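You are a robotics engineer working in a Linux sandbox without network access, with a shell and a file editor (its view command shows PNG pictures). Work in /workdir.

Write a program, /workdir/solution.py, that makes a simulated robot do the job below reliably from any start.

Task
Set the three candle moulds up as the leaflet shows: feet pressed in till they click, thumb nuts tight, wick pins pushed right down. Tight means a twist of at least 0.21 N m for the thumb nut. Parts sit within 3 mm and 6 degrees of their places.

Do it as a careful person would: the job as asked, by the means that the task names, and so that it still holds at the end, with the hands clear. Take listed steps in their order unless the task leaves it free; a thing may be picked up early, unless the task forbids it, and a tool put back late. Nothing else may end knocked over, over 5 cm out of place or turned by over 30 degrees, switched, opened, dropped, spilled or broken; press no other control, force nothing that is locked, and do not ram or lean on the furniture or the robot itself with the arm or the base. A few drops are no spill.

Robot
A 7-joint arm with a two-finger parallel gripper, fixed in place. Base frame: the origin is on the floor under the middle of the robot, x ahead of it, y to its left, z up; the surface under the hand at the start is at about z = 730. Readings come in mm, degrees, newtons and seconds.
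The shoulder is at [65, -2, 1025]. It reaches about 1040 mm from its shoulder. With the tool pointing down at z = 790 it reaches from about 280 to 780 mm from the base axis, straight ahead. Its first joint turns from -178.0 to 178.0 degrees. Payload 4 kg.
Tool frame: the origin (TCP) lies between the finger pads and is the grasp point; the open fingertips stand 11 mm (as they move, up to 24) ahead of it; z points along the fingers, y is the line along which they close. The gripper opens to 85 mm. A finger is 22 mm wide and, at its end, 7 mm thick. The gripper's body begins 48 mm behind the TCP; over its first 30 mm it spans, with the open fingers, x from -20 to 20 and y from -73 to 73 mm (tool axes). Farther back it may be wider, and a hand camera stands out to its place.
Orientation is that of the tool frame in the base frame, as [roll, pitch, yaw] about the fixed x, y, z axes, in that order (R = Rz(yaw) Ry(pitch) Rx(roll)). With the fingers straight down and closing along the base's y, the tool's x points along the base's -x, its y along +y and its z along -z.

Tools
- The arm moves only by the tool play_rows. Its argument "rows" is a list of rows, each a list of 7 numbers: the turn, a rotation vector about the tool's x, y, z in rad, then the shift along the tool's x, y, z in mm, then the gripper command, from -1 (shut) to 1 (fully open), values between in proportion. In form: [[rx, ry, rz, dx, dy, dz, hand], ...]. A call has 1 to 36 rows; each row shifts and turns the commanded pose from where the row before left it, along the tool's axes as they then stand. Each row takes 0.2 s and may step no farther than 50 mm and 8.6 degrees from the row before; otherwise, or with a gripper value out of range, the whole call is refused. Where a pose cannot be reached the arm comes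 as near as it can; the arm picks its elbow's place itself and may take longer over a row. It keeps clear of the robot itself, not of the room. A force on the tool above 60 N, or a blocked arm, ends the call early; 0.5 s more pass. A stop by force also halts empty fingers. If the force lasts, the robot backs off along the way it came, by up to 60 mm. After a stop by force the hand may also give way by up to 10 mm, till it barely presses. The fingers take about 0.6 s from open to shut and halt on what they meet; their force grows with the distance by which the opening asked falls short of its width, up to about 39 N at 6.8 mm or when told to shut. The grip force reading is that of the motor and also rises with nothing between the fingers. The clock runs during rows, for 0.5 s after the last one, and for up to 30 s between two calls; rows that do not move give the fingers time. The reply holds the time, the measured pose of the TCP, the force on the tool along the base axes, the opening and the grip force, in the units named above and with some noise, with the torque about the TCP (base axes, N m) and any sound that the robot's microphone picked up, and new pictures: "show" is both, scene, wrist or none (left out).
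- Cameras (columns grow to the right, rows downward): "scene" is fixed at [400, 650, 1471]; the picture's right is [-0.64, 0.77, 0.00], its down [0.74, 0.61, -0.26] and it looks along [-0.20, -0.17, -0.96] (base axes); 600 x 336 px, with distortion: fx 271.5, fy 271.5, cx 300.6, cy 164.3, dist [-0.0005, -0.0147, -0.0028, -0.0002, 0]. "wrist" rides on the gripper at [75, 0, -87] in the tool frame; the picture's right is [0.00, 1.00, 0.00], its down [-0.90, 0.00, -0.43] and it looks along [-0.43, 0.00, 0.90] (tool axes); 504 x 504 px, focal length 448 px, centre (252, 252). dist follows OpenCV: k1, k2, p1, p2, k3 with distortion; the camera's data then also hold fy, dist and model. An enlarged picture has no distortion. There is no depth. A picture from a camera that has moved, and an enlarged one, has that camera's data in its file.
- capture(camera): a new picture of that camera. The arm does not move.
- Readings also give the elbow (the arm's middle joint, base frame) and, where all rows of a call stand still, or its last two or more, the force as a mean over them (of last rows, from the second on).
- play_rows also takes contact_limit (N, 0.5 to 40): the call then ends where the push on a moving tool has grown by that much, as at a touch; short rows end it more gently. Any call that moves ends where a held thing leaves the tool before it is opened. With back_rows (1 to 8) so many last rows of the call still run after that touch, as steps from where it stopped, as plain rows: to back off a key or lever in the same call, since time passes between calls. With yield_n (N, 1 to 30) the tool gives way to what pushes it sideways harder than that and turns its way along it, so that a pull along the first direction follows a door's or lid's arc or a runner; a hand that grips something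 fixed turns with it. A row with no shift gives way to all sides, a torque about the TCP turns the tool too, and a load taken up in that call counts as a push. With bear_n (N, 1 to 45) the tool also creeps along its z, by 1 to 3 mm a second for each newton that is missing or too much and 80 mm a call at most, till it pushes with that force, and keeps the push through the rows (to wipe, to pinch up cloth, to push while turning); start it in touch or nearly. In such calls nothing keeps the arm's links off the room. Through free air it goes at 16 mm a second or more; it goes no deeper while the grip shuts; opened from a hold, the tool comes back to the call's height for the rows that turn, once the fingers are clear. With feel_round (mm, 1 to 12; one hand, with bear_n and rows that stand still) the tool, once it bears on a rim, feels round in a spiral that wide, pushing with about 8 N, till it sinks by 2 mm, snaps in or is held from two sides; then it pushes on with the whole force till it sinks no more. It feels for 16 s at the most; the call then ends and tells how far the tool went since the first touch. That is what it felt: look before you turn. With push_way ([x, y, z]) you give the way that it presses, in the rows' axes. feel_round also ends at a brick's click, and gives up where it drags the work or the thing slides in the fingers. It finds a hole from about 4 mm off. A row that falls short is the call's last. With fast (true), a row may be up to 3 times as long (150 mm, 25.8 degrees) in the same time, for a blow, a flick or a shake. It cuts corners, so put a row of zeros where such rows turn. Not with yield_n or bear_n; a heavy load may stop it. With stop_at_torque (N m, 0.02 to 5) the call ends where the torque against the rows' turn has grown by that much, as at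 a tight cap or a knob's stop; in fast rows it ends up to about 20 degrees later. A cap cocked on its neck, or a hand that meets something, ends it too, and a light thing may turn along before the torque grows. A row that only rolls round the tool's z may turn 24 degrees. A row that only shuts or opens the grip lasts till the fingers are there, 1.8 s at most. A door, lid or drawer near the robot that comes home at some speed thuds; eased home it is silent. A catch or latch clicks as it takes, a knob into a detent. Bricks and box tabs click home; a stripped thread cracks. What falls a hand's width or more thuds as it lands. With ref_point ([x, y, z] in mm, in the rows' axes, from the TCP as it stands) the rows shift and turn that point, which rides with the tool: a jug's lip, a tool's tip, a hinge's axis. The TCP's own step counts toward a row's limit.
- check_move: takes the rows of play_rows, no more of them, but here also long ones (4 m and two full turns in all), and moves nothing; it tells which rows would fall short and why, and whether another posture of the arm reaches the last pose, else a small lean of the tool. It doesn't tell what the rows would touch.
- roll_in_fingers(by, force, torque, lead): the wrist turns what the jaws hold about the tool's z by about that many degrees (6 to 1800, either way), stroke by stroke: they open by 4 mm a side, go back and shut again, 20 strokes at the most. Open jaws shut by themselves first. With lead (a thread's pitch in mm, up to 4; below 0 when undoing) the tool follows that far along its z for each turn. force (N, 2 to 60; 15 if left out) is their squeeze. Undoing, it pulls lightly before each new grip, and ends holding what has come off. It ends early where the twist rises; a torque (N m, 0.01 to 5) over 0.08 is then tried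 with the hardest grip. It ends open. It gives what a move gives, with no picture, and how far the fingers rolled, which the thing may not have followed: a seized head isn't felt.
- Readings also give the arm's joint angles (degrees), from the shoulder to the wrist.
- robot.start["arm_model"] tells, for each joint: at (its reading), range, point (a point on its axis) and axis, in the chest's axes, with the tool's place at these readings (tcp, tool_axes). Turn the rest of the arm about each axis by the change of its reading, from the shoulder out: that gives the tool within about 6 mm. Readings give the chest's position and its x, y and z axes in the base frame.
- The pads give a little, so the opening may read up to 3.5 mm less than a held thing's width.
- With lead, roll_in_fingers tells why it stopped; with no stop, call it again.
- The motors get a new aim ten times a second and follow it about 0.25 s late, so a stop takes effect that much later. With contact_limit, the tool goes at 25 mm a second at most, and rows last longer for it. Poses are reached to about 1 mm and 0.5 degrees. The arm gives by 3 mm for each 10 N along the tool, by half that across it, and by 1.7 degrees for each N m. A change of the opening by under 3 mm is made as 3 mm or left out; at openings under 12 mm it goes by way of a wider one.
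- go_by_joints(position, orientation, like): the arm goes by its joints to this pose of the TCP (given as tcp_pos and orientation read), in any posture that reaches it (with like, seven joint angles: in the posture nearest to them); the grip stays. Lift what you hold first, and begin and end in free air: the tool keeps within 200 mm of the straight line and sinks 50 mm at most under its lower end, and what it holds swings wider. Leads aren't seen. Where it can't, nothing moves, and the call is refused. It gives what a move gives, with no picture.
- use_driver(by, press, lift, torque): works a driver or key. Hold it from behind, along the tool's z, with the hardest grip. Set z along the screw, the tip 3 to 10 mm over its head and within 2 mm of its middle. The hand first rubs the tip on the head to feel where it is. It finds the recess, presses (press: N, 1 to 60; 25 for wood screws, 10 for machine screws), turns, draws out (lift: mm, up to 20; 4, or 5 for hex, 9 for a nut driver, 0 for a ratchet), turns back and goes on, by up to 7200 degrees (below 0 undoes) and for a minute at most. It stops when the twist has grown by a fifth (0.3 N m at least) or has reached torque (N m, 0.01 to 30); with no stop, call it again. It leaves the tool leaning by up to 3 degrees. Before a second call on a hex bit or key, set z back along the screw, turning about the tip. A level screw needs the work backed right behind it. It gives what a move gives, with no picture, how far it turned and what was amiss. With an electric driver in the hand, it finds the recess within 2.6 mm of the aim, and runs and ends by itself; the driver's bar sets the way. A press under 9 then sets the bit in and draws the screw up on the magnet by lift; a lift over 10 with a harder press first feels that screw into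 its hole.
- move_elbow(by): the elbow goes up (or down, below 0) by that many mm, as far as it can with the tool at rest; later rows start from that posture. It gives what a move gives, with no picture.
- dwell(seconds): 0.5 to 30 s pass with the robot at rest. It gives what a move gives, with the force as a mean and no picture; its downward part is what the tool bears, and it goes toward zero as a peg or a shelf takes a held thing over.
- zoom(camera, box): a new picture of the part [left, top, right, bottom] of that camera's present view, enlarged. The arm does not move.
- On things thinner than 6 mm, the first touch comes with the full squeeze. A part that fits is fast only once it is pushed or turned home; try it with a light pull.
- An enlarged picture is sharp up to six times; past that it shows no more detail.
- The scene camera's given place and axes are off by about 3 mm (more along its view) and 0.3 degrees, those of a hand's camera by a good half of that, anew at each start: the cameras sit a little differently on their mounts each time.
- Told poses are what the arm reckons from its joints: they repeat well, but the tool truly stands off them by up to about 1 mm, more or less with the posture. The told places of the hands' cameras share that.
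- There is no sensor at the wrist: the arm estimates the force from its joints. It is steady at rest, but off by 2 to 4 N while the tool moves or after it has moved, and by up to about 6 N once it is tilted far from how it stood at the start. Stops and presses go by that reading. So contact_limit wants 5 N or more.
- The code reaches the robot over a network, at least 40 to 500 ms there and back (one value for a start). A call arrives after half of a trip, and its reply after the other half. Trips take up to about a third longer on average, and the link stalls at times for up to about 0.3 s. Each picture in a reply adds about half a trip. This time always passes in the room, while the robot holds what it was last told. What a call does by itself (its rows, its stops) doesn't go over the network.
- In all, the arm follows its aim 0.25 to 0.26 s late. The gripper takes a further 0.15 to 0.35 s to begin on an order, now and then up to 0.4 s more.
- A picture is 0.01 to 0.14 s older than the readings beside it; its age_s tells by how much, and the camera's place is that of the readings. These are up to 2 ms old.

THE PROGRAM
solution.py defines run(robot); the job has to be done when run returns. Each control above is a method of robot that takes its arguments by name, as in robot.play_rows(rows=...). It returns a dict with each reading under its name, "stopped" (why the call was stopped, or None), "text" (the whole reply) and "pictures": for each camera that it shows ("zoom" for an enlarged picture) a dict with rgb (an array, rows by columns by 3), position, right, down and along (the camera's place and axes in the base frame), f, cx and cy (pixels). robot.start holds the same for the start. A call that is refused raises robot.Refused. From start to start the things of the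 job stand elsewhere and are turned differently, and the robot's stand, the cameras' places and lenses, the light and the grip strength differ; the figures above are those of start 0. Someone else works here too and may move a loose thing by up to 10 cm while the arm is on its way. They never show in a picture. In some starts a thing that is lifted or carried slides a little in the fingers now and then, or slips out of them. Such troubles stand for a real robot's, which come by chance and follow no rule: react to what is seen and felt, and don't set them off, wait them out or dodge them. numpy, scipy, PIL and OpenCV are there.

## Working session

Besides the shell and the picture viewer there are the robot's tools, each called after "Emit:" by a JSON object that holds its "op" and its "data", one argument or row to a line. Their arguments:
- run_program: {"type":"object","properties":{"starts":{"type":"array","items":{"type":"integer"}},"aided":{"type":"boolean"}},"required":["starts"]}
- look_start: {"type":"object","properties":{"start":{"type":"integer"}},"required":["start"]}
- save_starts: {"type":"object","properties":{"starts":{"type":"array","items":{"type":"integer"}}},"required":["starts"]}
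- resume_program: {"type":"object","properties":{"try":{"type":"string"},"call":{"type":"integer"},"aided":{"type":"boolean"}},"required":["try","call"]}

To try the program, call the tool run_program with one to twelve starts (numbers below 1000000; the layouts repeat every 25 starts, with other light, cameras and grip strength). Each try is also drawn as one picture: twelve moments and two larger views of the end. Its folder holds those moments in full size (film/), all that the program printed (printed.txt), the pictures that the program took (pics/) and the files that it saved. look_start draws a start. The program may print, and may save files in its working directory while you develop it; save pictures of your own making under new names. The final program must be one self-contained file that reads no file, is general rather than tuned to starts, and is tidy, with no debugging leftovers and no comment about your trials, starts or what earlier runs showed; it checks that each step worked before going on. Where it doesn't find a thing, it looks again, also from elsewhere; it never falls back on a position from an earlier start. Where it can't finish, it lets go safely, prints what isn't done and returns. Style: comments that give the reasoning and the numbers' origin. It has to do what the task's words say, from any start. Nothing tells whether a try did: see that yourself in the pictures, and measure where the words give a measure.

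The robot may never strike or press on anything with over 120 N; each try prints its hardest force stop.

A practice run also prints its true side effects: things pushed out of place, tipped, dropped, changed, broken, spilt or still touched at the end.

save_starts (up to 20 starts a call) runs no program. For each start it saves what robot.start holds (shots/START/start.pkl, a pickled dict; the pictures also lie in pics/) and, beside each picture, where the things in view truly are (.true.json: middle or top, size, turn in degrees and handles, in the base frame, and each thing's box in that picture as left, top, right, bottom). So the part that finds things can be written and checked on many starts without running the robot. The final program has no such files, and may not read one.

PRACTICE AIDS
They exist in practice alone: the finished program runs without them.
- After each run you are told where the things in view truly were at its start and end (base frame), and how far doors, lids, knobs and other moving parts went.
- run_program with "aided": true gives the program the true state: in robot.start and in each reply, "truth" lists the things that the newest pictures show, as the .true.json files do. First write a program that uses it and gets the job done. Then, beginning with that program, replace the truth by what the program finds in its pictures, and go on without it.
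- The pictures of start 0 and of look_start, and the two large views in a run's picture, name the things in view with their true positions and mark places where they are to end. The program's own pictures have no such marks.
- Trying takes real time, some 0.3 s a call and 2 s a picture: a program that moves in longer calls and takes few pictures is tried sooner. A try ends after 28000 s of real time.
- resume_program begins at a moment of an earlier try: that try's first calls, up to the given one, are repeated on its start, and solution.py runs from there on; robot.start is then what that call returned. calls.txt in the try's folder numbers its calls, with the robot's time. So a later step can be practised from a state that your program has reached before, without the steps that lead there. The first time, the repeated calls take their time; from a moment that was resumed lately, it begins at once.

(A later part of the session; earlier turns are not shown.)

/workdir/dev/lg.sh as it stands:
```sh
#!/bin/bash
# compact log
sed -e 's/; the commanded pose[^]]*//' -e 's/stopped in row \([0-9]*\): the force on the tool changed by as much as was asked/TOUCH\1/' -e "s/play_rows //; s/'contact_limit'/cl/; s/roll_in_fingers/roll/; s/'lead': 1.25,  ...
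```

Emit:
{"op": "run_program", "data": {
  "starts": [110,119,116,117,121,123,124,129,132,136,137,140]
}}

```text
start 110: the program ran to its end; ended at 1292 s after 550 calls; force stops 0; side effects: none; picture: runs/029_start110/film.png
truly, at the start (base frame, mm): square mould tube middle [660.0, 156.0, 779.0], turned 160.0 degrees; wick pin middle [654.0, 430.0, 799.0], turned -90.0 degrees; round mould tube middle [403.0, 183.0, 779.0], turned -102.0 degrees; wick pin middle [654.0, 371.0, 799.0], turned -90.0 degrees; six-sided mould tube middle [538.0, 123.0, 779.0], turned 139.0 degrees; wick pin middle [654.0, 309.0, 799.0], turned -90.0 degrees; wick bridge middle [448.0, 370.0, 746.0], turned -90.0 degrees; square mould foot middle [504.0, 630.0, 753.0], turned -33.0 degrees; round mould foot middle [617.0, 577.0, 753.0], turned -139.0 degrees; six-sided mould foot middle [376.0, 569.0, 753.0], turned 57.0 degrees; thumb nut middle [381.0, 411.0, 747.0], turned 139.0 degrees; thumb nut middle [353.0, 238.0, 747.0], turned -84.0 degrees; leaf cloth middle [684.0, -62.0, 751.0], its own corners [[585.0, -51.0, 740.0], [673.0, -29.0, 731.0], [839.0, 1.0, 740.0], [684.0, -172.0, 732.0]], 28% lying open; mould base plate middle [550.0, 370.0, 809.0], turned -90.0 degrees; candle mould board middle [520.0, 370.0, 754.0], turned -90.0 degrees; candle tin lid middle [780.0, 110.0, 737.0], turned -90.0 degrees
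truly, at the end (base frame, mm): square mould tube middle [551.0, 445.0, 808.0], turned 180.0 degrees; wick pin middle [550.0, 370.0, 822.0], turned -64.0 degrees; round mould tube middle [550.0, 370.0, 808.0], turned -19.0 degrees; wick pin middle [551.0, 445.0, 822.0], turned -159.0 degrees; six-sided mould tube middle [550.0, 295.0, 808.0], turned -150.0 degrees; wick pin middle [550.0, 295.0, 822.0], turned 44.0 degrees; wick bridge middle [550.0, 369.0, 855.0], turned -90.0 degrees; square mould foot middle [551.0, 445.0, 765.0], turned 0.0 degrees; round mould foot middle [550.0, 370.0, 765.0], turned -97.0 degrees; six-sided mould foot middle [550.0, 295.0, 765.0], turned -30.0 degrees; thumb nut middle [551.0, 494.0, 870.0], turned 73.0 degrees; thumb nut middle [550.0, 246.0, 870.0], turned -65.0 degrees; mould base plate middle [550.0, 370.0, 809.0], turned -90.0 degrees; candle mould board middle [520.0, 370.0, 754.0], turned -90.0 degrees; candle mould leaflet middle [865.0, 422.0, 863.0], turned -102.0 degrees; candle tin lid middle [780.0, 110.0, 737.0], turned -90.0 degrees
The moulds are set up.

start 119: the program ran to its end; ended at 1308 s after 578 calls; force stops 0; side effects: none; picture: runs/029_start119/film.png
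truly, at the start (base frame, mm): square mould tube middle [587.0, 103.0, 779.0], turned 106.0 degrees; wick pin middle [554.0, 430.0, 799.0], turned -90.0 degrees; round mould tube middle [276.0, 227.0, 779.0], turned 80.0 degrees; wick pin middle [554.0, 371.0, 799.0], turned -90.0 degrees; six-sided mould tube middle [346.0, 176.0, 779.0], turned 92.0 degrees; wick pin middle [554.0, 309.0, 799.0], turned -90.0 degrees; wick bridge middle [348.0, 370.0, 746.0], turned -90.0 degrees; square mould foot middle [448.0, 638.0, 753.0], turned 162.0 degrees; round mould foot middle [399.0, 565.0, 753.0], turned -170.0 degrees; six-sided mould foot middle [338.0, 651.0, 753.0], turned -2.0 degrees; thumb nut middle [285.0, 574.0, 747.0], turned 52.0 degrees; thumb nut middle [306.0, 325.0, 747.0], turned 168.0 degrees
truly, at the end (base frame, mm): square mould tube middle [451.0, 445.0, 808.0], turned 180.0 degrees; wick pin middle [451.0, 370.0, 822.0], turned 65.0 degrees; round mould tube middle [450.0, 370.0, 808.0], turned 177.0 degrees; wick pin middle [450.0, 444.0, 822.0], turned -89.0 degrees; six-sided mould tube middle [450.0, 295.0, 808.0], turned 90.0 degrees; wick pin middle [451.0, 294.0, 822.0], turned -82.0 degrees; wick bridge middle [451.0, 370.0, 855.0], turned -90.0 degrees; square mould foot middle [451.0, 445.0, 765.0], turned -90.0 degrees; round mould foot middle [450.0, 370.0, 765.0], turned -132.0 degrees; six-sided mould foot middle [450.0, 295.0, 765.0], turned -90.0 degrees; thumb nut middle [450.0, 246.0, 870.0], turned 21.0 degrees; thumb nut middle [451.0, 494.0, 870.0], turned 164.0 degrees; mould base plate middle [450.0, 370.0, 809.0], turned -90.0 degrees; candle mould board middle [420.0, 370.0, 754.0], turned -90.0 degrees; candle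 mould leaflet middle [706.0, 435.0, 863.0], turned -91.0 degrees; candle tin lid middle [680.0, 110.0, 737.0], turned -90.0 degrees
The moulds are set up.

start 116: the program ran to its end; ended at 1233 s after 564 calls; force stops 0; side effects: none; picture: runs/029_start116/film.png
truly, at the start (base frame, mm): square mould tube middle [703.0, -34.0, 777.0], turned -42.0 degrees; wick pin middle [654.0, 280.0, 799.0], turned -90.0 degrees; round mould tube middle [444.0, -61.0, 779.0], turned 44.0 degrees; wick pin middle [654.0, 221.0, 799.0], turned -90.0 degrees; six-sided mould tube middle [481.0, 25.0, 779.0], turned -17.0 degrees; wick pin middle [654.0, 159.0, 799.0], turned -90.0 degrees; wick bridge middle [448.0, 220.0, 746.0], turned -90.0 degrees; square mould foot middle [503.0, 448.0, 753.0], turned -110.0 degrees; round mould foot middle [665.0, 457.0, 753.0], turned 64.0 degrees; six-sided mould foot middle [374.0, 485.0, 753.0], turned 32.0 degrees; thumb nut middle [389.0, 360.0, 747.0], turned 94.0 degrees; thumb nut middle [342.0, 135.0, 742.0], turned -43.0 degrees; candle mould board middle [520.0, 220.0, 754.0], turned -90.0 degrees; mould base plate middle [550.0, 220.0, 809.0], turned -90.0 degrees
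truly, at the end (base frame, mm): square mould tube middle [550.0, 294.0, 808.0], turned 90.0 degrees; wick pin middle [551.0, 219.0, 822.0], turned -68.0 degrees; round mould tube middle [551.0, 220.0, 808.0], turned 87.0 degrees; wick pin middle [551.0, 294.0, 822.0], turned -89.0 degrees; six-sided mould tube middle [551.0, 144.0, 808.0], turned 150.0 degrees; wick pin middle [551.0, 144.0, 822.0], turned 88.0 degrees; wick bridge middle [550.0, 219.0, 855.0], turned -90.0 degrees; square mould foot middle [551.0, 295.0, 765.0], turned -90.0 degrees; round mould foot middle [551.0, 220.0, 765.0], turned 112.0 degrees; six-sided mould foot middle [550.0, 145.0, 765.0], turned 90.0 degrees; thumb nut middle [551.0, 344.0, 870.0], turned 122.0 degrees; thumb nut middle [550.0, 96.0, 870.0], turned -142.0 degrees; mould base plate middle [551.0, 220.0, 809.0], turned -90.0 degrees; candle mould board middle [520.0, 220.0, 754.0], turned -90.0 degrees; candle mould leaflet middle [855.0, 236.0, 863.0], turned -96.0 degrees; candle tin lid middle [780.0, -40.0, 737.0], turned -90.0 degrees
Trouble: the fingers didn't get the thumb nut.
The moulds are set up.

start 117: the program ran to its end; ended at 1414 s after 614 calls; force stops 0; side effects: none; picture: runs/029_start117/film.png
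truly, at the start (base frame, mm): square mould tube middle [696.0, -108.0, 779.0], turned -81.0 degrees; wick pin middle [704.0, 130.0, 799.0], turned -90.0 degrees; round mould tube middle [472.0, -129.0, 779.0], turned -57.0 degrees; wick pin middle [704.0, 71.0, 799.0], turned -90.0 degrees; six-sided mould tube middle [778.0, -184.0, 763.0], turned 101.0 degrees; wick pin middle [704.0, 9.0, 799.0], turned -90.0 degrees; wick bridge middle [498.0, 70.0, 746.0], turned -90.0 degrees; square mould foot middle [551.0, 251.0, 753.0], turned 171.0 degrees; round mould foot middle [415.0, 262.0, 753.0], turned 35.0 degrees; six-sided mould foot middle [457.0, 346.0, 753.0], turned 82.0 degrees; thumb nut middle [422.0, 144.0, 747.0], turned -74.0 degrees; thumb nut middle [421.0, -2.0, 747.0], turned 28.0 degrees
truly, at the end (base frame, mm): square mould tube middle [600.0, 145.0, 808.0], turned 0.0 degrees; wick pin middle [601.0, 144.0, 822.0], turned -91.0 degrees; round mould tube middle [600.0, 70.0, 808.0], turned -147.0 degrees; wick pin middle [601.0, -5.0, 822.0], turned 54.0 degrees; six-sided mould tube middle [601.0, -5.0, 808.0], turned -90.0 degrees; wick pin middle [601.0, 69.0, 822.0], turned -72.0 degrees; wick bridge middle [601.0, 69.0, 855.0], turned 90.0 degrees; square mould foot middle [600.0, 145.0, 765.0], turned -90.0 degrees; round mould foot middle [600.0, 70.0, 765.0], turned -68.0 degrees; six-sided mould foot middle [600.0, -5.0, 765.0], turned -30.0 degrees; thumb nut middle [601.0, 194.0, 870.0], turned -57.0 degrees; thumb nut middle [600.0, -54.0, 870.0], turned -107.0 degrees; mould base plate middle [600.0, 70.0, 809.0], turned -90.0 degrees; candle mould board middle [570.0, 70.0, 754.0], turned -90.0 degrees; candle mould leaflet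 middle [891.0, 96.0, 863.0], turned -93.0 degrees; candle tin lid middle [830.0, -190.0, 737.0], turned -90.0 degrees
Trouble: the six-sided tube slipped out.
The moulds are set up.

start 121: the program ran to its end; ended at 1353 s after 612 calls; force stops 0; side effects: none; picture: runs/029_start121/film.png
truly, at the start (base frame, mm): square mould tube middle [485.0, 154.0, 779.0], turned 172.0 degrees; wick pin middle [604.0, 430.0, 799.0], turned -90.0 degrees; round mould tube middle [341.0, 358.0, 779.0], turned -109.0 degrees; wick pin middle [604.0, 371.0, 799.0], turned -90.0 degrees; six-sided mould tube middle [405.0, 24.0, 753.0], turned 177.0 degrees; wick pin middle [604.0, 309.0, 799.0], turned -90.0 degrees; wick bridge middle [398.0, 370.0, 746.0], turned -90.0 degrees; square mould foot middle [492.0, 669.0, 751.0], turned -57.0 degrees; round mould foot middle [622.0, 577.0, 753.0], turned -8.0 degrees; six-sided mould foot middle [318.0, 545.0, 753.0], turned -134.0 degrees; thumb nut middle [332.0, 422.0, 747.0], turned 33.0 degrees; thumb nut middle [319.0, 288.0, 747.0], turned -96.0 degrees; mould base plate middle [500.0, 370.0, 809.0], turned -90.0 degrees; candle mould board middle [470.0, 370.0, 754.0], turned -90.0 degrees
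truly, at the end (base frame, mm): square mould tube middle [501.0, 445.0, 808.0], turned 180.0 degrees; wick pin middle [502.0, 370.0, 822.0], turned 135.0 degrees; round mould tube middle [501.0, 371.0, 808.0], turned -19.0 degrees; wick pin middle [501.0, 445.0, 822.0], turned -86.0 degrees; six-sided mould tube middle [501.0, 295.0, 808.0], turned -30.0 degrees; wick pin middle [501.0, 295.0, 822.0], turned 93.0 degrees; wick bridge middle [501.0, 370.0, 855.0], turned -90.0 degrees; square mould foot middle [501.0, 445.0, 765.0], turned 0.0 degrees; round mould foot middle [501.0, 370.0, 765.0], turned 86.0 degrees; six-sided mould foot middle [500.0, 295.0, 765.0], turned 150.0 degrees; thumb nut middle [500.0, 246.0, 870.0], turned 22.0 degrees; thumb nut middle [501.0, 494.0, 870.0], turned -47.0 degrees; mould base plate middle [501.0, 370.0, 809.0], turned -90.0 degrees; candle mould board middle [470.0, 370.0, 754.0], turned -90.0 degrees; candle mould leaflet middle [800.0, 429.0, 863.0], turned -93.0 degrees; candle tin lid middle [730.0, 110.0, 737.0], turned -90.0 degrees
Trouble: the six-sided tube slipped out.
The moulds are set up.

start 123: the program ran to its end; ended at 1281 s after 609 calls; force stops 0; side effects: none; picture: runs/029_start123/film.png
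truly, at the start (base frame, mm): square mould tube middle [447.0, 229.0, 779.0], turned 108.0 degrees; wick pin middle [554.0, 480.0, 799.0], turned -90.0 degrees; round mould tube middle [276.0, 223.0, 779.0], turned 74.0 degrees; wick pin middle [554.0, 421.0, 799.0], turned -90.0 degrees; six-sided mould tube middle [367.0, 203.0, 779.0], turned -142.0 degrees; wick pin middle [554.0, 359.0, 799.0], turned -90.0 degrees; wick bridge middle [348.0, 420.0, 746.0], turned -90.0 degrees; square mould foot middle [546.0, 666.0, 753.0], turned 25.0 degrees; round mould foot middle [300.0, 706.0, 753.0], turned -14.0 degrees; six-sided mould foot middle [313.0, 610.0, 753.0], turned 66.0 degrees; thumb nut middle [239.0, 550.0, 741.0], turned -151.0 degrees; thumb nut middle [259.0, 348.0, 747.0], turned -3.0 degrees; mould base plate middle [450.0, 420.0, 809.0], turned -90.0 degrees; candle mould board middle [420.0, 420.0, 754.0], turned -90.0 degrees; candle tin lid middle [680.0, 160.0, 737.0], turned -90.0 degrees; leaf cloth middle [584.0, -12.0, 751.0], its own corners [[485.0, 0.0, 740.0], [573.0, 21.0, 731.0], [739.0, 51.0, 740.0], [584.0, -122.0, 732.0]], 28% lying open
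truly, at the end (base frame, mm): square mould tube middle [450.0, 495.0, 808.0], turned 90.0 degrees; wick pin middle [450.0, 494.0, 822.0], turned -112.0 degrees; round mould tube middle [450.0, 420.0, 808.0], turned 165.0 degrees; wick pin middle [451.0, 419.0, 822.0], turned 48.0 degrees; six-sided mould tube middle [450.0, 345.0, 808.0], turned -30.0 degrees; wick pin middle [450.0, 345.0, 822.0], turned 62.0 degrees; wick bridge middle [450.0, 420.0, 855.0], turned -90.0 degrees; square mould foot middle [450.0, 495.0, 765.0], turned 90.0 degrees; round mould foot middle [450.0, 420.0, 765.0], turned 2.0 degrees; six-sided mould foot middle [450.0, 345.0, 765.0], turned -150.0 degrees; thumb nut middle [450.0, 296.0, 870.0], turned 154.0 degrees; thumb nut middle [450.0, 544.0, 870.0], turned 82.0 degrees; mould base plate middle [450.0, 420.0, 809.0], turned -90.0 degrees; candle mould board middle [420.0, 420.0, 754.0], turned -90.0 degrees; candle mould leaflet middle [771.0, 454.0, 863.0], turned -86.0 degrees; candle tin lid middle [680.0, 160.0, 737.0], turned -90.0 degrees
Trouble: the six-sided tube slipped out.
The moulds are set up.

start 124: the program ran to its end; ended at 1415 s after 582 calls; force stops 0; side effects: none; picture: runs/029_start124/film.png
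truly, at the start (base frame, mm): square mould tube middle [544.0, 105.0, 779.0], turned 126.0 degrees; wick pin middle [604.0, 380.0, 799.0], turned -90.0 degrees; round mould tube middle [345.0, 137.0, 779.0], turned 54.0 degrees; wick pin middle [604.0, 321.0, 799.0], turned -90.0 degrees; six-sided mould tube middle [490.0, -16.0, 754.0], turned -157.0 degrees; wick pin middle [604.0, 259.0, 799.0], turned -90.0 degrees; wick bridge middle [398.0, 320.0, 746.0], turned -90.0 degrees; square mould foot middle [476.0, 506.0, 753.0], turned 52.0 degrees; round mould foot middle [630.0, 561.0, 753.0], turned 173.0 degrees; six-sided mould foot middle [347.0, 598.0, 753.0], turned -97.0 degrees; thumb nut middle [347.0, 498.0, 747.0], turned -15.0 degrees; thumb nut middle [335.0, 250.0, 747.0], turned -90.0 degrees; candle mould board middle [470.0, 320.0, 754.0], turned -90.0 degrees; mould base plate middle [500.0, 320.0, 809.0], turned -90.0 degrees
truly, at the end (base frame, mm): square mould tube middle [501.0, 394.0, 808.0], turned -90.0 degrees; wick pin middle [501.0, 320.0, 822.0], turned 22.0 degrees; round mould tube middle [501.0, 320.0, 808.0], turned 144.0 degrees; wick pin middle [500.0, 394.0, 822.0], turned -68.0 degrees; six-sided mould tube middle [500.0, 244.0, 808.0], turned -90.0 degrees; wick pin middle [501.0, 244.0, 822.0], turned -91.0 degrees; wick bridge middle [501.0, 320.0, 855.0], turned -90.0 degrees; square mould foot middle [501.0, 395.0, 765.0], turned -180.0 degrees; round mould foot middle [500.0, 320.0, 765.0], turned -98.0 degrees; six-sided mould foot middle [500.0, 245.0, 765.0], turned -150.0 degrees; thumb nut middle [500.0, 196.0, 870.0], turned -102.0 degrees; thumb nut middle [501.0, 444.0, 870.0], turned -51.0 degrees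; mould base plate middle [500.0, 320.0, 809.0], turned -90.0 degrees; candle mould board middle [470.0, 320.0, 754.0], turned -90.0 degrees; candle mould leaflet middle [804.0, 342.0, 863.0], turned -83.0 degrees; candle tin lid middle [730.0, 60.0, 737.0], turned -90.0 degrees
Trouble: the thumb nut slipped out.
The moulds are set up.

start 129: the program ran to its end; ended at 1227 s after 524 calls; force stops 0; side effects: none; picture: runs/029_start129/film.png
truly, at the start (base frame, mm): square mould tube middle [602.0, 177.0, 777.0], turned -138.0 degrees; wick pin middle [554.0, 480.0, 799.0], turned -90.0 degrees; round mould tube middle [318.0, 160.0, 779.0], turned 14.0 degrees; wick pin middle [554.0, 421.0, 799.0], turned -90.0 degrees; six-sided mould tube middle [263.0, 280.0, 779.0], turned -61.0 degrees; wick pin middle [554.0, 359.0, 799.0], turned -90.0 degrees; wick bridge middle [348.0, 420.0, 746.0], turned -90.0 degrees; square mould foot middle [474.0, 622.0, 753.0], turned 53.0 degrees; round mould foot middle [565.0, 688.0, 753.0], turned 7.0 degrees; six-sided mould foot middle [342.0, 640.0, 753.0], turned 149.0 degrees; thumb nut middle [253.0, 517.0, 747.0], turned 70.0 degrees; thumb nut middle [253.0, 350.0, 747.0], turned 130.0 degrees; leaf cloth middle [584.0, -12.0, 751.0], its own corners [[485.0, 0.0, 740.0], [573.0, 21.0, 731.0], [739.0, 51.0, 740.0], [584.0, -122.0, 732.0]], 28% lying open; candle tin lid middle [680.0, 160.0, 737.0], turned -90.0 degrees; mould base plate middle [450.0, 420.0, 809.0], turned -90.0 degrees; candle mould board middle [420.0, 420.0, 754.0], turned -90.0 degrees
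truly, at the end (base frame, mm): square mould tube middle [450.0, 494.0, 808.0], turned -1.0 degrees; wick pin middle [554.0, 479.0, 799.0], turned -90.0 degrees; round mould tube middle [450.0, 419.0, 808.0], turned 96.0 degrees; wick pin middle [554.0, 421.0, 799.0], turned -90.0 degrees; six-sided mould tube middle [450.0, 344.0, 808.0], turned 30.0 degrees; wick pin middle [554.0, 359.0, 799.0], turned -90.0 degrees; wick bridge middle [450.0, 419.0, 855.0], turned -90.0 degrees; square mould foot middle [451.0, 495.0, 765.0], turned 179.0 degrees; round mould foot middle [450.0, 420.0, 765.0], turned 51.0 degrees; six-sided mould foot middle [450.0, 345.0, 765.0], turned -90.0 degrees; thumb nut middle [451.0, 544.0, 871.0], turned 63.0 degrees; thumb nut middle [450.0, 296.0, 870.0], turned 163.0 degrees; mould base plate middle [450.0, 420.0, 809.0], turned -90.0 degrees; candle mould board middle [420.0, 420.0, 754.0], turned -90.0 degrees; candle tin lid middle [680.0, 160.0, 737.0], turned -90.0 degrees; candle mould leaflet middle [759.0, 488.0, 863.0], turned -86.0 degrees
Trouble: a thumb nut doesn't get tight.
Trouble: a thumb nut doesn't get tight.
Trouble: a thumb nut doesn't get tight.
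Trouble: a thumb nut doesn't get tight.
Not done: fit the wick pin, fit the wick pin, fit the wick pin, tighten the thumb nuts.

start 132: the program ran to its end; ended at 1339 s after 589 calls; force stops 0; side effects: none; picture: runs/029_start132/film.png
truly, at the start (base frame, mm): square mould tube middle [615.0, 161.0, 779.0], turned -41.0 degrees; wick pin middle [604.0, 430.0, 799.0], turned -90.0 degrees; round mould tube middle [538.0, 143.0, 779.0], turned 94.0 degrees; wick pin middle [604.0, 371.0, 799.0], turned -90.0 degrees; six-sided mould tube middle [474.0, 97.0, 779.0], turned 87.0 degrees; wick pin middle [604.0, 309.0, 799.0], turned -90.0 degrees; wick bridge middle [398.0, 370.0, 746.0], turned -90.0 degrees; square mould foot middle [594.0, 612.0, 753.0], turned 46.0 degrees; round mould foot middle [471.0, 671.0, 751.0], turned -156.0 degrees; six-sided mould foot middle [383.0, 601.0, 753.0], turned -149.0 degrees; thumb nut middle [335.0, 440.0, 747.0], turned -90.0 degrees; thumb nut middle [313.0, 280.0, 747.0], turned -73.0 degrees; candle mould board middle [470.0, 370.0, 754.0], turned -90.0 degrees; mould base plate middle [500.0, 370.0, 809.0], turned -90.0 degrees
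truly, at the end (base frame, mm): square mould tube middle [499.0, 444.0, 808.0], turned 0.0 degrees; wick pin middle [499.0, 370.0, 822.0], turned -43.0 degrees; round mould tube middle [500.0, 370.0, 808.0], turned 151.0 degrees; wick pin middle [499.0, 445.0, 822.0], turned -88.0 degrees; six-sided mould tube middle [500.0, 295.0, 808.0], turned 150.0 degrees; wick pin middle [499.0, 295.0, 822.0], turned -67.0 degrees; wick bridge middle [499.0, 370.0, 855.0], turned -90.0 degrees; square mould foot middle [499.0, 445.0, 765.0], turned 90.0 degrees; round mould foot middle [499.0, 370.0, 765.0], turned -97.0 degrees; six-sided mould foot middle [500.0, 295.0, 765.0], turned 150.0 degrees; thumb nut middle [500.0, 246.0, 870.0], turned -89.0 degrees; thumb nut middle [499.0, 494.0, 870.0], turned -21.0 degrees; mould base plate middle [499.0, 370.0, 809.0], turned -90.0 degrees; candle mould board middle [470.0, 370.0, 754.0], turned -90.0 degrees; candle mould leaflet middle [805.0, 389.0, 863.0], turned -95.0 degrees; candle tin lid middle [730.0, 110.0, 737.0], turned -90.0 degrees
The moulds are set up.

start 136: the program ran to its end; ended at 1249 s after 553 calls; force stops 0; side effects: none; picture: runs/029_start136/film.png
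truly, at the start (base frame, mm): square mould tube middle [531.0, 86.0, 779.0], turned -61.0 degrees; wick pin middle [554.0, 430.0, 799.0], turned -90.0 degrees; round mould tube middle [276.0, 209.0, 779.0], turned -161.0 degrees; wick pin middle [554.0, 371.0, 799.0], turned -90.0 degrees; six-sided mould tube middle [267.0, 112.0, 779.0], turned -145.0 degrees; wick pin middle [554.0, 309.0, 799.0], turned -90.0 degrees; wick bridge middle [354.0, 201.0, 746.0], turned 85.0 degrees; square mould foot middle [437.0, 634.0, 753.0], turned 31.0 degrees; round mould foot middle [554.0, 606.0, 753.0], turned -91.0 degrees; six-sided mould foot middle [253.0, 626.0, 753.0], turned 134.0 degrees; thumb nut middle [259.0, 462.0, 747.0], turned 2.0 degrees; thumb nut middle [242.0, 305.0, 742.0], turned 4.0 degrees; leaf cloth middle [584.0, -62.0, 751.0], its own corners [[485.0, -50.0, 740.0], [573.0, -29.0, 731.0], [739.0, 1.0, 740.0], [584.0, -172.0, 732.0]], 28% lying open; candle tin lid middle [680.0, 110.0, 737.0], turned -90.0 degrees
truly, at the end (base frame, mm): square mould tube middle [451.0, 445.0, 808.0], turned 90.0 degrees; wick pin middle [450.0, 370.0, 822.0], turned 68.0 degrees; round mould tube middle [450.0, 370.0, 808.0], turned -126.0 degrees; wick pin middle [450.0, 444.0, 822.0], turned -90.0 degrees; six-sided mould tube middle [450.0, 295.0, 808.0], turned -90.0 degrees; wick pin middle [450.0, 294.0, 823.0], turned -91.0 degrees; wick bridge middle [450.0, 369.0, 855.0], turned 90.0 degrees; square mould foot middle [450.0, 445.0, 765.0], turned 89.0 degrees; round mould foot middle [450.0, 370.0, 765.0], turned -47.0 degrees; six-sided mould foot middle [450.0, 295.0, 765.0], turned -89.0 degrees; thumb nut middle [451.0, 494.0, 870.0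], turned 47.0 degrees; thumb nut middle [450.0, 246.0, 870.0], turned 179.0 degrees; mould base plate middle [450.0, 370.0, 809.0], turned -90.0 degrees; candle mould board middle [420.0, 370.0, 754.0], turned -90.0 degrees; candle mould leaflet middle [738.0, 419.0, 863.0], turned -87.0 degrees; candle tin lid middle [680.0, 110.0, 737.0], turned -90.0 degrees
The moulds are set up.

start 137: the program ran to its end; ended at 1223 s after 583 calls; force stops 0; side effects: none; picture: runs/029_start137/film.png
truly, at the start (base frame, mm): square mould tube middle [533.0, 154.0, 779.0], turned 37.0 degrees; wick pin middle [554.0, 480.0, 799.0], turned -90.0 degrees; round mould tube middle [289.0, 434.0, 779.0], turned -176.0 degrees; wick pin middle [554.0, 421.0, 799.0], turned -90.0 degrees; six-sided mould tube middle [326.0, 231.0, 779.0], turned 129.0 degrees; wick pin middle [554.0, 359.0, 799.0], turned -90.0 degrees; wick bridge middle [352.0, 438.0, 746.0], turned 85.0 degrees; square mould foot middle [451.0, 667.0, 753.0], turned -13.0 degrees; round mould foot middle [560.0, 650.0, 753.0], turned -15.0 degrees; six-sided mould foot middle [273.0, 641.0, 753.0], turned -62.0 degrees; thumb nut middle [296.0, 520.0, 747.0], turned 151.0 degrees; thumb nut middle [252.0, 332.0, 747.0], turned 75.0 degrees; candle tin lid middle [680.0, 160.0, 737.0], turned -90.0 degrees; leaf cloth middle [584.0, -12.0, 751.0], its own corners [[485.0, 0.0, 740.0], [573.0, 21.0, 731.0], [739.0, 51.0, 740.0], [584.0, -122.0, 732.0]], 28% lying open; gift candle tin middle [770.0, 160.0, 752.0], turned -90.0 degrees; mould base plate middle [450.0, 420.0, 809.0], turned -90.0 degrees
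truly, at the end (base frame, mm): square mould tube middle [450.0, 496.0, 808.0], turned 90.0 degrees; wick pin middle [450.0, 496.0, 822.0], turned -115.0 degrees; round mould tube middle [450.0, 420.0, 808.0], turned 164.0 degrees; wick pin middle [451.0, 421.0, 822.0], turned 44.0 degrees; six-sided mould tube middle [450.0, 345.0, 808.0], turned -150.0 degrees; wick pin middle [449.0, 346.0, 822.0], turned 45.0 degrees; wick bridge middle [450.0, 420.0, 855.0], turned 90.0 degrees; square mould foot middle [450.0, 495.0, 765.0], turned 0.0 degrees; round mould foot middle [450.0, 420.0, 765.0], turned 120.0 degrees; six-sided mould foot middle [450.0, 345.0, 765.0], turned -151.0 degrees; thumb nut middle [451.0, 544.0, 870.0], turned -13.0 degrees; thumb nut middle [450.0, 296.0, 870.0], turned 146.0 degrees; mould base plate middle [450.0, 420.0, 809.0], turned -90.0 degrees; candle mould board middle [420.0, 420.0, 754.0], turned -90.0 degrees; candle mould leaflet middle [758.0, 436.0, 863.0], turned -81.0 degrees; candle tin lid middle [680.0, 160.0, 737.0], turned -90.0 degrees
The moulds are set up.

start 140: the program ran to its end; ended at 1542 s after 626 calls; force stops 0; side effects: none; picture: runs/029_start140/film.png
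truly, at the start (base frame, mm): square mould tube middle [372.0, 194.0, 779.0], turned 81.0 degrees; wick pin middle [654.0, 380.0, 799.0], turned -90.0 degrees; round mould tube middle [446.0, 83.0, 779.0], turned -30.0 degrees; wick pin middle [654.0, 321.0, 799.0], turned -90.0 degrees; six-sided mould tube middle [557.0, 99.0, 779.0], turned -75.0 degrees; wick pin middle [654.0, 259.0, 799.0], turned -90.0 degrees; wick bridge middle [448.0, 320.0, 746.0], turned -90.0 degrees; square mould foot middle [491.0, 512.0, 753.0], turned 147.0 degrees; round mould foot middle [630.0, 545.0, 753.0], turned -90.0 degrees; six-sided mould foot middle [441.0, 599.0, 753.0], turned 121.0 degrees; thumb nut middle [384.0, 463.0, 747.0], turned -64.0 degrees; thumb nut middle [355.0, 269.0, 747.0], turned -146.0 degrees; mould base plate middle [550.0, 320.0, 809.0], turned -90.0 degrees; candle mould board middle [520.0, 320.0, 754.0], turned -90.0 degrees
truly, at the end (base frame, mm): square mould tube middle [550.0, 395.0, 808.0], turned 90.0 degrees; wick pin middle [654.0, 380.0, 799.0], turned -90.0 degrees; round mould tube middle [455.0, 3.0, 759.0], turned 15.0 degrees; wick pin middle [654.0, 321.0, 799.0], turned -90.0 degrees; six-sided mould tube middle [550.0, 245.0, 808.0], turned -30.0 degrees; wick pin middle [654.0, 259.0, 799.0], turned -90.0 degrees; wick bridge middle [448.0, 320.0, 746.0], turned -90.0 degrees; square mould foot middle [550.0, 395.0, 765.0], turned 90.0 degrees; round mould foot middle [550.0, 320.0, 765.0], turned -39.0 degrees; six-sided mould foot middle [550.0, 245.0, 765.0], turned -90.0 degrees; thumb nut middle [384.0, 463.0, 747.0], turned -64.0 degrees; thumb nut middle [355.0, 269.0, 747.0], turned -146.0 degrees; mould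 base plate middle [550.0, 320.0, 809.0], turned -90.0 degrees; candle mould board middle [520.0, 320.0, 754.0], turned -90.0 degrees
Trouble: the round tube slipped out.
Trouble: the round tube is not to be seen.
Trouble: the round tube is not to be seen.
Trouble: the round tube is not to be seen.
Trouble: the arm fell short.
Trouble: the round tube is not to be seen.
Trouble: the arm fell short.
Trouble: the round tube is not to be seen.
Not done: fit the round tube, fit the bridge, fit the thumb nut, fit the thumb nut, fit the wick pin, fit the wick pin, fit the wick pin, tighten the thumb nuts.
```

```bash
cd /workdir; dev/lg.sh 029_start129 210 | sed -n '/== thumb nut/,$p' | cut -c1-220 | tail -90
```

```text
 254 444 == thumb nut [254. 516.8 739. ] y6.9 t0.0 real 361s
 254 444 grasp (0.0, 7.5, 0.0, 0.0, 0.0) direct lean 7
 257 452 gate thumb nut 0.68 moved [-0.3 -0.1 0. ] tilt 0.0 v36
 263 461 took 28.7
 265 467 held [ 0.9 146. ] slid [-0.1 0.4 -0.8] 0.7 [v37]
 269 470 held [ 0.89 146. ] slid [-0.1 0. 0.1] 0.4 [v38]
 273 475 glide miss [-0.08 -0.13 1.22] 0.22
 274 477 * {cl: 6} [450.6, 541.8, 895.9] F [0.2, -1.1, 0.2] w 28.7 [TOUCH8]
 277 480 inspect 8.02 0.79 [-0.6 0.4 8. ] y-149.9 t0.7 v39
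 280 485 inspect 7.54 0.84 [-0.6 0.6 7.5] y-150.1 t0.4 v40
 284 490 glide miss [-0.3 -0.59 0.19] 0.29
 285 550 * roll {by: 750, torque: 0.08} [450.9, 544.2, 898.2] F [-0.9, -0.2, 0.1] w 44.4 [fingers rolled: 750.0, strokes: 6]
 290 557 inspect 4.68 0.88 [-0.4 0.5 4.7] y-150.3 t0.4 v41
 294 562 glide miss [ 0.05 -0.11 -0.15] 0.12
 295 623 * roll {by: 750, torque: 0.08} [450.3, 544.4, 895.6] F [-1.0, -0.5, -0.5] w 44.4 [fingers rolled: 750.0, strokes: 6]
 300 629 inspect 2.17 0.9 [-0.4 0.4 2.2] y-152.3 t0.2 v42
 304 634 glide miss [0.29 0.29 0.03] 0.08
 305 668 * roll {by: np.float64(395.64), torque: 0.08} [450.6, 544.0, 894.8] F [2.6, 0.1, -0.1] w 44.4 [fingers rolled: 396.0, strokes: 4]
 310 674 inspect 1.04 0.84 [-0.6 0.5 1. ] y-158.6 t0.4 v43
 310 674 == thumb nut [254. 349.9 739. ] y-20.2 t0.0 real 510s
 310 674 grasp (0.0, 0.0, 0.0, 0.0, 0.0) direct lean 0
 313 681 gate thumb nut 0.72 moved [ 0.1 -0.2 0. ] tilt 0.0 v44
 319 690 took 28.7
 321 696 held [ 0.9 142. ] slid [ 0.2 0.4 -1.6] 0.7 [v45]
 325 699 held [ 0.89 142. ] slid [-0. 0. 0.1] 0.1 [v46]
 329 704 glide miss [0.7 0.03 2.19] 0.34
 330 706 * {cl: 6} [450.5, 296.1, 895.7] F [-1.7, -1.0, 0.8] w 28.7 [TOUCH8]
 333 709 inspect 7.24 0.81 [-0.4 0.1 7.2] y-179.5 t0.6 v47
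 337 716 inspect 7.35 0.93 [-0.5 -0. 7.3] y180.0 t0.7 v48
 341 721 glide miss [ 0.5 -0.13 0.07] 0.11
 342 772 * roll {by: 750, torque: 0.08} [451.1, 296.1, 898.4] F [-0.2, -1.0, -0.4] w 44.4 [fingers rolled: 750.0, strokes: 5]
 347 784 inspect 4.96 0.89 [-0.5 0.1 5. ] y-178.9 t0.6 v49
 351 789 glide miss [-0.02 0.18 -0.12] 0.2
 352 840 * roll {by: 750, torque: 0.08} [451.2, 296.0, 896.2] F [-0.6, 0.9, 1.1] w 44.4 [fingers rolled: 750.0, strokes: 5]
 357 851 inspect 2.47 0.88 [-0.6 0.1 2.5] y-175.4 t0.7 v50
 361 856 glide miss [-0.34 0.2 -0.37] 0.17
 362 892 * roll {by: np.float64(482.18), torque: 0.08} [450.7, 296.3, 894.5] F [-1.2, -0.4, 1.1] w 44.4 [fingers rolled: 482.0, strokes: 4]
 367 902 inspect 0.86 0.92 [-0.6 0.2 0.9] y-176.7 t0.8 v51
 367 902 == thumb nut [452.6 543.6 863.5] y111.4 t0.0 real 667s
 371 906 inspect 0.68 0.93 [-0.5 0.1 0.7] y-176.7 t0.8 v52
 375 911 glide miss [0.25 0.33 0.28] 0.26
 376 932 * roll {by: 450, torque: 0.05} [450.6, 296.0, 892.9] F [1.6, 0.1, 0.5] w 44.4 [fingers rolled: 173.0, strokes: 3, stopped: the twist at the wrist rose to the torque asked for]
 381 942 inspect -0.08 0.73 [-0.5 -0.1 -0.1] y-179.9 t0.9 v53
 385 947 glide miss [-0.77 -0.59 0.18] 0.33
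 386 954 * roll {by: -70} [450.9, 295.3, 892.8] F [-1.1, -1.5, 0.5] w 44.8 [fingers rolled: -70.0, strokes: 2]
 390 960 inspect 1.09 0.88 [-0.7 0.5 1.1] y-159.4 t0.4 v54
 394 966 glide miss [-0.48 -0.39 -0.15] 0.23
 395 978 * roll {by: 450, torque: 0.05} [449.9, 543.1, 893.7] F [-1.1, 0.1, 1.5] w 44.4 [fingers rolled: 18.0, strokes: 2, stopped: the twist at the wrist rose to the torque asked for]
 399 984 inspect 0.42 0.9 [-0.5 0. 0.4] y177.4 t0.8 v55
 403 989 glide miss [ 0.1 -0.62 -0.19] 0.12
 404 996 * roll {by: 450, torque: 0.12} [450.4, 296.6, 892.9] F [1.5, -1.4, 1.3] w 29.7 [fingers rolled: 106.0, strokes: 2, stopped: it has come off its thread and is still held]
 409 1005 inspect 0.41 0.73 [-0.6 0. 0.4] y172.9 t0.8 v56
 413 1010 glide miss [-0.21 -0.01 0.68] 0.25
 414 1021 * roll {by: 450, torque: 0.12} [450.2, 295.8, 893.5] F [-0.9, -1.4, 2.3] w 29.0 [heard: pop, fingers rolled: 11.0, strokes: 2, stopped: it has come off its thread and is still held]
 419 1027 inspect 0.25 0.88 [-0.6 -0.2 0.3] y175.0 t0.9 v57
 423 1032 glide miss [ 0. 0.28 -0.04] 0.3
 424 1035 * roll {by: 450, torque: 0.12} [450.5, 295.7, 892.9] F [-1.2, -0.6, 0.2] w 30.1 [fingers rolled: 1.0, strokes: 1, stopped: it has come off its thread and is still held]
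 425 1036 !! TROUBLE Trouble(a thumb nut doesnt get tight) turned_to:1713 < tighten:1719 < attend_to:1752
 431 1043 inspect 0.17 0.9 [-0.6 -0.1 0.2] y174.5 t0.9 v58
 435 1048 glide miss [ 0.15 -0.41 -0.73] 0.34
 436 1051 * roll {by: 450, torque: 0.05} [450.4, 295.8, 892.7] F [-0.7, -0.7, 2.0] w 30.1 [fingers rolled: 1.0, strokes: 1, stopped: it has come off its thread and is still held]
 441 1058 inspect 0.12 0.88 [-0.4 -0.2 0.1] y173.5 t0.6 v59
 445 1062 glide miss [-0.1 -0.24 -0.52] 0.11
 446 1072 * roll {by: 450, torque: 0.05} [450.2, 295.6, 892.6] F [1.1, 0.0, 3.7] w 30.1 [fingers rolled: 0.0, strokes: 2, stopped: it has come off its thread and is still held]
 451 1078 inspect 0.17 0.92 [-0.5 -0.2 0.2] y172.1 t0.6 v60
 455 1083 glide miss [-0.48 -0.45 -0.14] 0.08
 456 1093 * roll {by: 450, torque: 0.05} [449.9, 295.5, 892.6] F [-0.1, 0.7, 1.5] w 30.1 [fingers rolled: 0.0, strokes: 2, stopped: it has come off its thread and is still held]
 457 1095 !! TROUBLE Trouble(a thumb nut doesnt get tight) turned_to:1713 < tighten:1715 < attend_to:1752
 463 1101 inspect 0.09 0.88 [-0.5 -0.2 0.1] y171.6 t0.7 v61
 467 1106 glide miss [ 0.15 -0.18 0.28] 0.34
 468 1116 * roll {by: 450, torque: 0.05} [450.4, 296.3, 893.7] F [-0.6, -0.7, 0.7] w 30.1 [fingers rolled: 0.0, strokes: 2, stopped: it has come off its thread and is still held]
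 473 1122 inspect 0.05 0.93 [-0.5 -0.1 0. ] y170.7 t0.6 v62
 477 1127 glide miss [ 0.01 0.13 -0.59] 0.2
 478 1137 * roll {by: 450, torque: 0.05} [450.1, 295.6, 892.4] F [1.4, -0.2, 1.0] w 30.1 [fingers rolled: 0.0, strokes: 2, stopped: it has come off its thread and is still held]
 483 1143 inspect 0.08 0.86 [-0.4 -0.2 0.1] y168.6 t0.6 v63
 487 1148 glide miss [ 0.14 0.3 -0.37] 0.13
 488 1158 * roll {by: 450, torque: 0.05} [450.6, 295.8, 892.7] F [-1.2, -1.6, 1.9] w 30.1 [fingers rolled: 0.0, strokes: 2, stopped: it has come off its thread and is still held]
 489 1159 !! TROUBLE Trouble(a thumb nut doesnt get tight) turned_to:1713 < tighten:1715 < attend_to:1752
 495 1166 inspect -0.02 0.84 [-0.4 -0.2 -0. ] y167.1 t0.6 v64
 499 1171 glide miss [-0.7 0.57 -0.18] 0.1
 500 1181 * roll {by: 450, torque: 0.05} [450.0, 295.7, 893.0] F [-1.2, 0.4, 1.4] w 29.7 [fingers rolled: 0.0, strokes: 2, stopped: it has come off its thread and is still held]
 505 1187 inspect 0.16 0.84 [-0.5 -0.1 0.2] y166.3 t0.8 v65
 509 1192 glide miss [ 0.22 -0.06 -0.6 ] 0.32
 510 1201 * roll {by: 450, torque: 0.05} [449.8, 295.7, 892.9] F [0.6, -1.1, 1.2] w 29.7 [fingers rolled: 0.0, strokes: 2, stopped: it has come off its thread and is still held]
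 515 1207 inspect 0.14 0.85 [-0.6 -0.1 0.1] y163.9 t0.9 v66
 519 1212 glide miss [-0.11 -0.17 0.39] 0.42
 520 1222 * roll {by: 450, torque: 0.05} [450.0, 295.5, 893.2] F [-0.7, -0.1, 1.4] w 29.0 [fingers rolled: 0.0, strokes: 2, stopped: it has come off its thread and is still held]
 521 1223 !! TROUBLE Trouble(a thumb nut doesnt get tight) turned_to:1713 < tighten:1715 < attend_to:1752
```

```bash
cd /workdir; dev/lg.sh 029_start140 260 | sed -n '/== round tube/,$p' | head -70
```

```text
 171 348 == round tube [445.7 82.2 739. ] y-5.4 t0.0 real 356s
 171 348 grasp (0.0, 0.0, 0.0, 0.0, 0.0) direct lean 0
 174 354 gate round tube 0.87 moved [-0.2 -0.1 -0. ] tilt 0.0 v30
 180 364 took 47.1
 181 366 * {} [452.3, 99.6, 911.6] F [0.7, -0.4, -1.5] w 31.5 [stopped in row 5: the held thing left the tool]
 181 366 !! TROUBLE Trouble(the round tube slipped out) check:1277 < travel:1285 < hover:1505 < put_in:1555 < install:1638 < finish:1767 < attend_to:1752
 188 376 find round tube 2 [(0.5, [485, 222, 755], 86), (0.5, [485, 222, 755], 86), (0.5, [485, 222, 755], 86), (0.49, [557, 98, 779], 0)] 6s [v31, v32]
 204 410 find round tube 8 [(0.53, [556, 97, 779], 0), (0.52, [557, 98, 779], 0), (0.51, [557, 98, 779], 0), (0.44, [391, 0, 754], 89)] 16s 
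 208 435 find round tube 2 [(0.48, [559, 93, 779], 9), (0.46, [557, 98, 779], 0), (0.46, [557, 98, 779], 0), (0.46, [559, 90, 784], 15)] 5s [v33, v34]
 212 447 find round tube 2 [(0.28, [394, 2, 753], 89), (0.28, [394, 2, 753], 89), (0.26, [330, 61, 774], 36), (0.26, [330, 61, 774], 36)] 5s [v35, v36]
 216 459 find round tube 2 [(0.38, [642, -66, 754], 88), (0.38, [642, -66, 754], 88), (0.35, [659, -54, 753], 86), (0.34, [638, -70, 755], 88)] 5s [v37, v38]
 220 471 find round tube 2 [(0.36, [629, 292, 763], 89), (0.36, [629, 292, 763], 89), (0.34, [629, 342, 755], 89), (0.34, [613, 302, 754], 85)] 5s [v39, v40]
 236 503 find round tube 8 [(0.53, [556, 97, 779], 0), (0.51, [557, 98, 779], 0), (0.51, [557, 98, 779], 0), (0.44, [560, 101, 779], 0)] 14s 
 240 525 find round tube 2 [(0.51, [559, 93, 780], 9), (0.5, [557, 98, 779], 0), (0.48, [557, 98, 779], 0), (0.46, [557, 98, 779], 0)] 6s [v41, v42]
 244 537 find round tube 2 [(0.34, [378, 70, 762], 88), (0.26, [331, 64, 775], 47), (0.25, [408, -8, 777], 46), (0.25, [393, 2, 753], 88)] 5s [v43, v44]
 248 550 find round tube 2 [(0.4, [642, -68, 753], 89), (0.4, [642, -68, 753], 89), (0.4, [642, -68, 753], 89), (0.31, [642, -66, 754], 88)] 6s [v45, v46]
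 252 561 find round tube 2 [(0.32, [524, 2, 755], 88), (0.3, [499, 37, 772], 82), (0.3, [508, 2, 755], 90), (0.29, [541, 51, 761], 90)] 5s [v47, v48]
 252 561 !! TROUBLE Trouble(the round tube is not to be seen) find_again:1399 < finish:1766 < attend_to:1752
 269 596 find round tube 8 [(0.55, [654, 770, 754], 89), (0.55, [654, 770, 754], 89), (0.54, [557, 98, 779], 0), (0.54, [557, 98, 779], 0)] 14s 
 273 615 find round tube 2 [(0.34, [655, 749, 754], 89), (0.3, [646, 773, 753], 89), (0.29, [655, 769, 754], 89), (0.29, [655, 769, 754], 89)] 5s [v49, v50]
 277 630 find round tube 2 [(0.51, [558, 91, 780], 10), (0.51, [558, 91, 780], 10), (0.47, [557, 98, 779], 0), (0.47, [557, 98, 779], 0)] 5s [v51, v52]
 281 642 find round tube 2 [(0.36, [659, -57, 754], 86), (0.36, [639, -66, 755], 86), (0.36, [639, -66, 755], 86), (0.35, [654, -124, 754], 87)] 5s [v53, v54]
 285 654 find round tube 2 [(0.29, [378, 68, 763], 88), (0.26, [408, -8, 775], 46), (0.26, [408, -8, 775], 46), (0.25, [408, -8, 775], 46)] 5s [v55, v56]
 301 688 find round tube 8 [(0.55, [640, -70, 754], 87), (0.55, [654, 770, 754], 90), (0.55, [654, 770, 754], 90), (0.54, [553, 95, 779], 7)] 15s 
 305 712 find round tube 2 [(0.36, [653, -123, 756], 85), (0.3, [674, -131, 774], 17), (0.29, [655, -132, 759], 85), (0.29, [655, -132, 759], 85)] 5s [v57, v58]
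 309 727 find round tube 2 [(0.36, [654, 749, 754], 89), (0.33, [655, 769, 754], 89), (0.33, [654, 749, 754], 90), (0.3, [656, 760, 772], 62)] 4s [v59, v60]
 313 741 find round tube 2 [(0.48, [558, 91, 781], 11), (0.48, [558, 91, 781], 11), (0.46, [557, 97, 779], 0), (0.46, [557, 97, 779], 0)] 5s [v61, v62]
 317 753 find round tube 2 [(0.3, [400, -25, 756], 81), (0.29, [394, 1, 754], 89), (0.26, [331, 61, 775], 44), (0.26, [331, 61, 775], 44)] 6s [v63, v64]
 317 753 !! TROUBLE Trouble(the round tube is not to be seen) find_again:1399 < finish:1766 < attend_to:1752
 334 788 find round tube 8 [(0.55, [654, 771, 754], 90), (0.55, [654, 771, 754], 90), (0.54, [557, 98, 779], 0), (0.52, [557, 98, 779], 0)] 15s 
 338 809 find round tube 2 [(0.32, [654, 748, 754], 89), (0.29, [658, 764, 754], 85), (0.28, [655, 764, 753], 88), (0.25, [644, 756, 754], 85)] 5s [v65, v66]
 342 824 find round tube 2 [(0.51, [559, 93, 780], 8), (0.51, [559, 93, 780], 8), (0.5, [557, 97, 779], 0), (0.5, [557, 97, 779], 0)] 6s [v67, v68]
 346 836 find round tube 2 [(0.34, [378, 69, 762], 90), (0.26, [394, 1, 753], 88), (0.24, [408, -7, 775], 46), (0.24, [408, -7, 775], 46)] 5s [v69, v70]
 350 848 find round tube 2 [(0.29, [592, -18, 758], 77), (0.24, [513, 71, 763], 87), (0.24, [524, 0, 753], 89), (0.24, [524, 0, 753], 89)] 5s [v71, v72]
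 366 881 find round tube 8 [(0.55, [654, 770, 754], 90), (0.55, [654, 770, 754], 90), (0.51, [557, 98, 779], 0), (0.5, [557, 98, 779], 0)] 14s 
 370 901 find round tube 2 [(0.41, [659, 748, 760], 76), (0.32, [655, 764, 753], 89), (0.3, [643, 756, 754], 86), (0.27, [658, 764, 754], 85)] 5s [v73, v74]
 374 915 find round tube 2 [(0.5, [558, 91, 780], 10), (0.5, [558, 91, 780], 10), (0.47, [557, 98, 779], 0), (0.47, [557, 98, 779], 0)] 5s [v75, v76]
 378 927 find round tube 2 [(0.28, [378, 70, 766], 77), (0.25, [394, 2, 754], 89), (0.25, [378, 68, 762], 85), (0.24, [408, -9, 776], 47)] 6s [v77, v78]
 382 939 find round tube 2 [(0.38, [642, -68, 753], 89), (0.38, [642, -68, 753], 89), (0.38, [642, -68, 753], 89), (0.32, [641, -68, 753], 89)] 5s [v79, v80]
 382 939 !! TROUBLE Trouble(the round tube is not to be seen) find_again:1399 < finish:1766 < attend_to:1752
 398 974 * {} [593.3, 397.2, 1068.9] F [1.2, 0.1, -0.6] w 57.6 [out of reach, approached as far as the arm can: row 4 (row 4: joint 1 at its end (1 is at the shoulder); short by 25.0 mm and 2.0 degrees)]
 398 974 == six-sided tube [556.7 98.4 739. ] y45.6 t0.0 real 789s
 398 974 grasp (0.0, 0.0, 0.0, 0.0, 0.0) direct lean 0
 401 980 gate six-sided tube 0.89 moved [ 0.3 -0.6 0. ] tilt 0.0 v81
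 407 989 took 46.8
 409 993 held [ 0.95 220. ] slid [ 0.2 -0. -0.6] 0.3 [v82]
 413 997 held [ 0.92 222. ] slid [-0. -0. 0.1] 0.1 [v83]
 417 1001 glide miss [ 0.09 -0.19 2.17] 0.4
 418 1004 * {cl: 6} [550.3, 244.3, 840.5] F [1.3, -1.2, 0.2] w 46.8 [TOUCH10]
 421 1007 inspect 0.84 0.95 [0.3 0.2 0.8] y-179.5 t0.2 v84
 421 1007 == round tube None real 805s
 422 1011 * {} [498.7, 323.2, 1026.5] F [1.5, -0.4, -2.0] w 56.7 [out of reach, approached as far as the arm can: row 8 (row 8: joint 1 at its end (1 is at the shoulder); short by 11.0 mm and 1.0 degrees)]
 422 1011 !! TROUBLE FellShort(the arm fell short) travel:1287 < look_down:1290 < survey:1324 < find_again:1397 < finish:1766 < attend_to:1752
 424 1014 * {} [499.1, 321.5, 1043.7] F [-0.6, 0.1, -2.6] w 57.3 [out of reach, approached as far as the arm can: row 2 (row 2: joint 1 at its end (1 is at the shoulder); short by 14.0 mm and 0.0 degrees)]
 441 1048 find round tube 8 [(0.44, [390, 1, 754], 88), (0.44, [390, 1, 754], 88), (0.39, [639, -67, 754], 89), (0.38, [640, -67, 754], 88)] 15s 
 445 1072 find round tube 2 [(0.29, [377, 67, 763], 87), (0.29, [393, 2, 753], 89), (0.29, [393, 2, 753], 89), (0.27, [331, 56, 777], 36)] 8s [v85, v86]
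 449 1084 find round tube 2 [(0.37, [642, -66, 754], 88), (0.37, [642, -66, 754], 88), (0.37, [642, -66, 754], 88), (0.36, [659, -53, 753], 86)] 6s [v87, v88]
 453 1096 find round tube 2 [(0.4, [629, 336, 767], 89), (0.33, [613, 366, 753], 90), (0.33, [613, 366, 753], 90), (0.33, [613, 311, 753], 88)] 5s [v89, v90]
 457 1107 find round tube 2 [(0.39, [654, 715, 755], 88), (0.39, [659, 748, 760], 76), (0.33, [656, 760, 771], 62), (0.29, [656, 760, 771], 63)] 4s [v91, v92]
 473 1138 find round tube 8 [(0.54, [654, 770, 754], 90), (0.54, [654, 770, 754], 90), (0.45, [390, 1, 754], 88), (0.45, [390, 1, 754], 88)] 12s 
 477 1155 find round tube 2 [(0.33, [655, 749, 754], 89), (0.29, [655, 769, 754], 89), (0.29, [655, 769, 754], 89), (0.29, [653, 747, 754], 86)] 3s [v93, v94]
 481 1169 find round tube 2 [(0.3, [331, 63, 777], 38), (0.3, [331, 63, 777], 38), (0.28, [398, -18, 759], 80), (0.27, [394, 2, 753], 89)] 4s [v95, v96]
 485 1180 find round tube 2 [(0.35, [659, -58, 754], 86), (0.33, [641, -66, 759], 87), (0.33, [641, -66, 759], 87), (0.33, [641, -66, 759], 87)] 4s [v97, v98]
 489 1191 find round tube 2 [(0.39, [629, 290, 763], 89), (0.34, [613, 337, 752], 88), (0.34, [613, 322, 753], 88), (0.32, [613, 301, 754], 87)] 4s [v99, v100]
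 489 1191 !! TROUBLE Trouble(the round tube is not to be seen) find_again:1399 < finish:1766 < attend_to:1752
 506 1223 find round tube 8 [(0.55, [654, 770, 754], 90), (0.55, [654, 770, 754], 90), (0.41, [390, 2, 754], 88), (0.41, [390, 2, 754], 88)] 11s 
 510 1240 find round tube 2 [(0.31, [655, 749, 754], 89), (0.31, [655, 764, 753], 89), (0.28, [653, 744, 754], 86), (0.27, [640, 746, 776], 47)] 3s [v101, v102]
 514 1254 find round tube 2 [(0.34, [378, 70, 762], 89), (0.25, [331, 53, 775], 15), (0.24, [311, -18, 754], 90), (0.24, [408, -8, 774], 46)] 4s [v103, v104]
 518 1265 find round tube 2 [(0.39, [642, -68, 753], 89), (0.38, [642, -66, 754], 87), (0.38, [642, -66, 754], 87), (0.38, [642, -66, 754], 87)] 4s [v105, v106]
 522 1276 find round tube 2 [(0.38, [629, 296, 763], 89), (0.34, [629, 226, 767], 89), (0.32, [613, 322, 752], 90), (0.31, [613, 302, 752], 88)] 4s [v107, v108]
```

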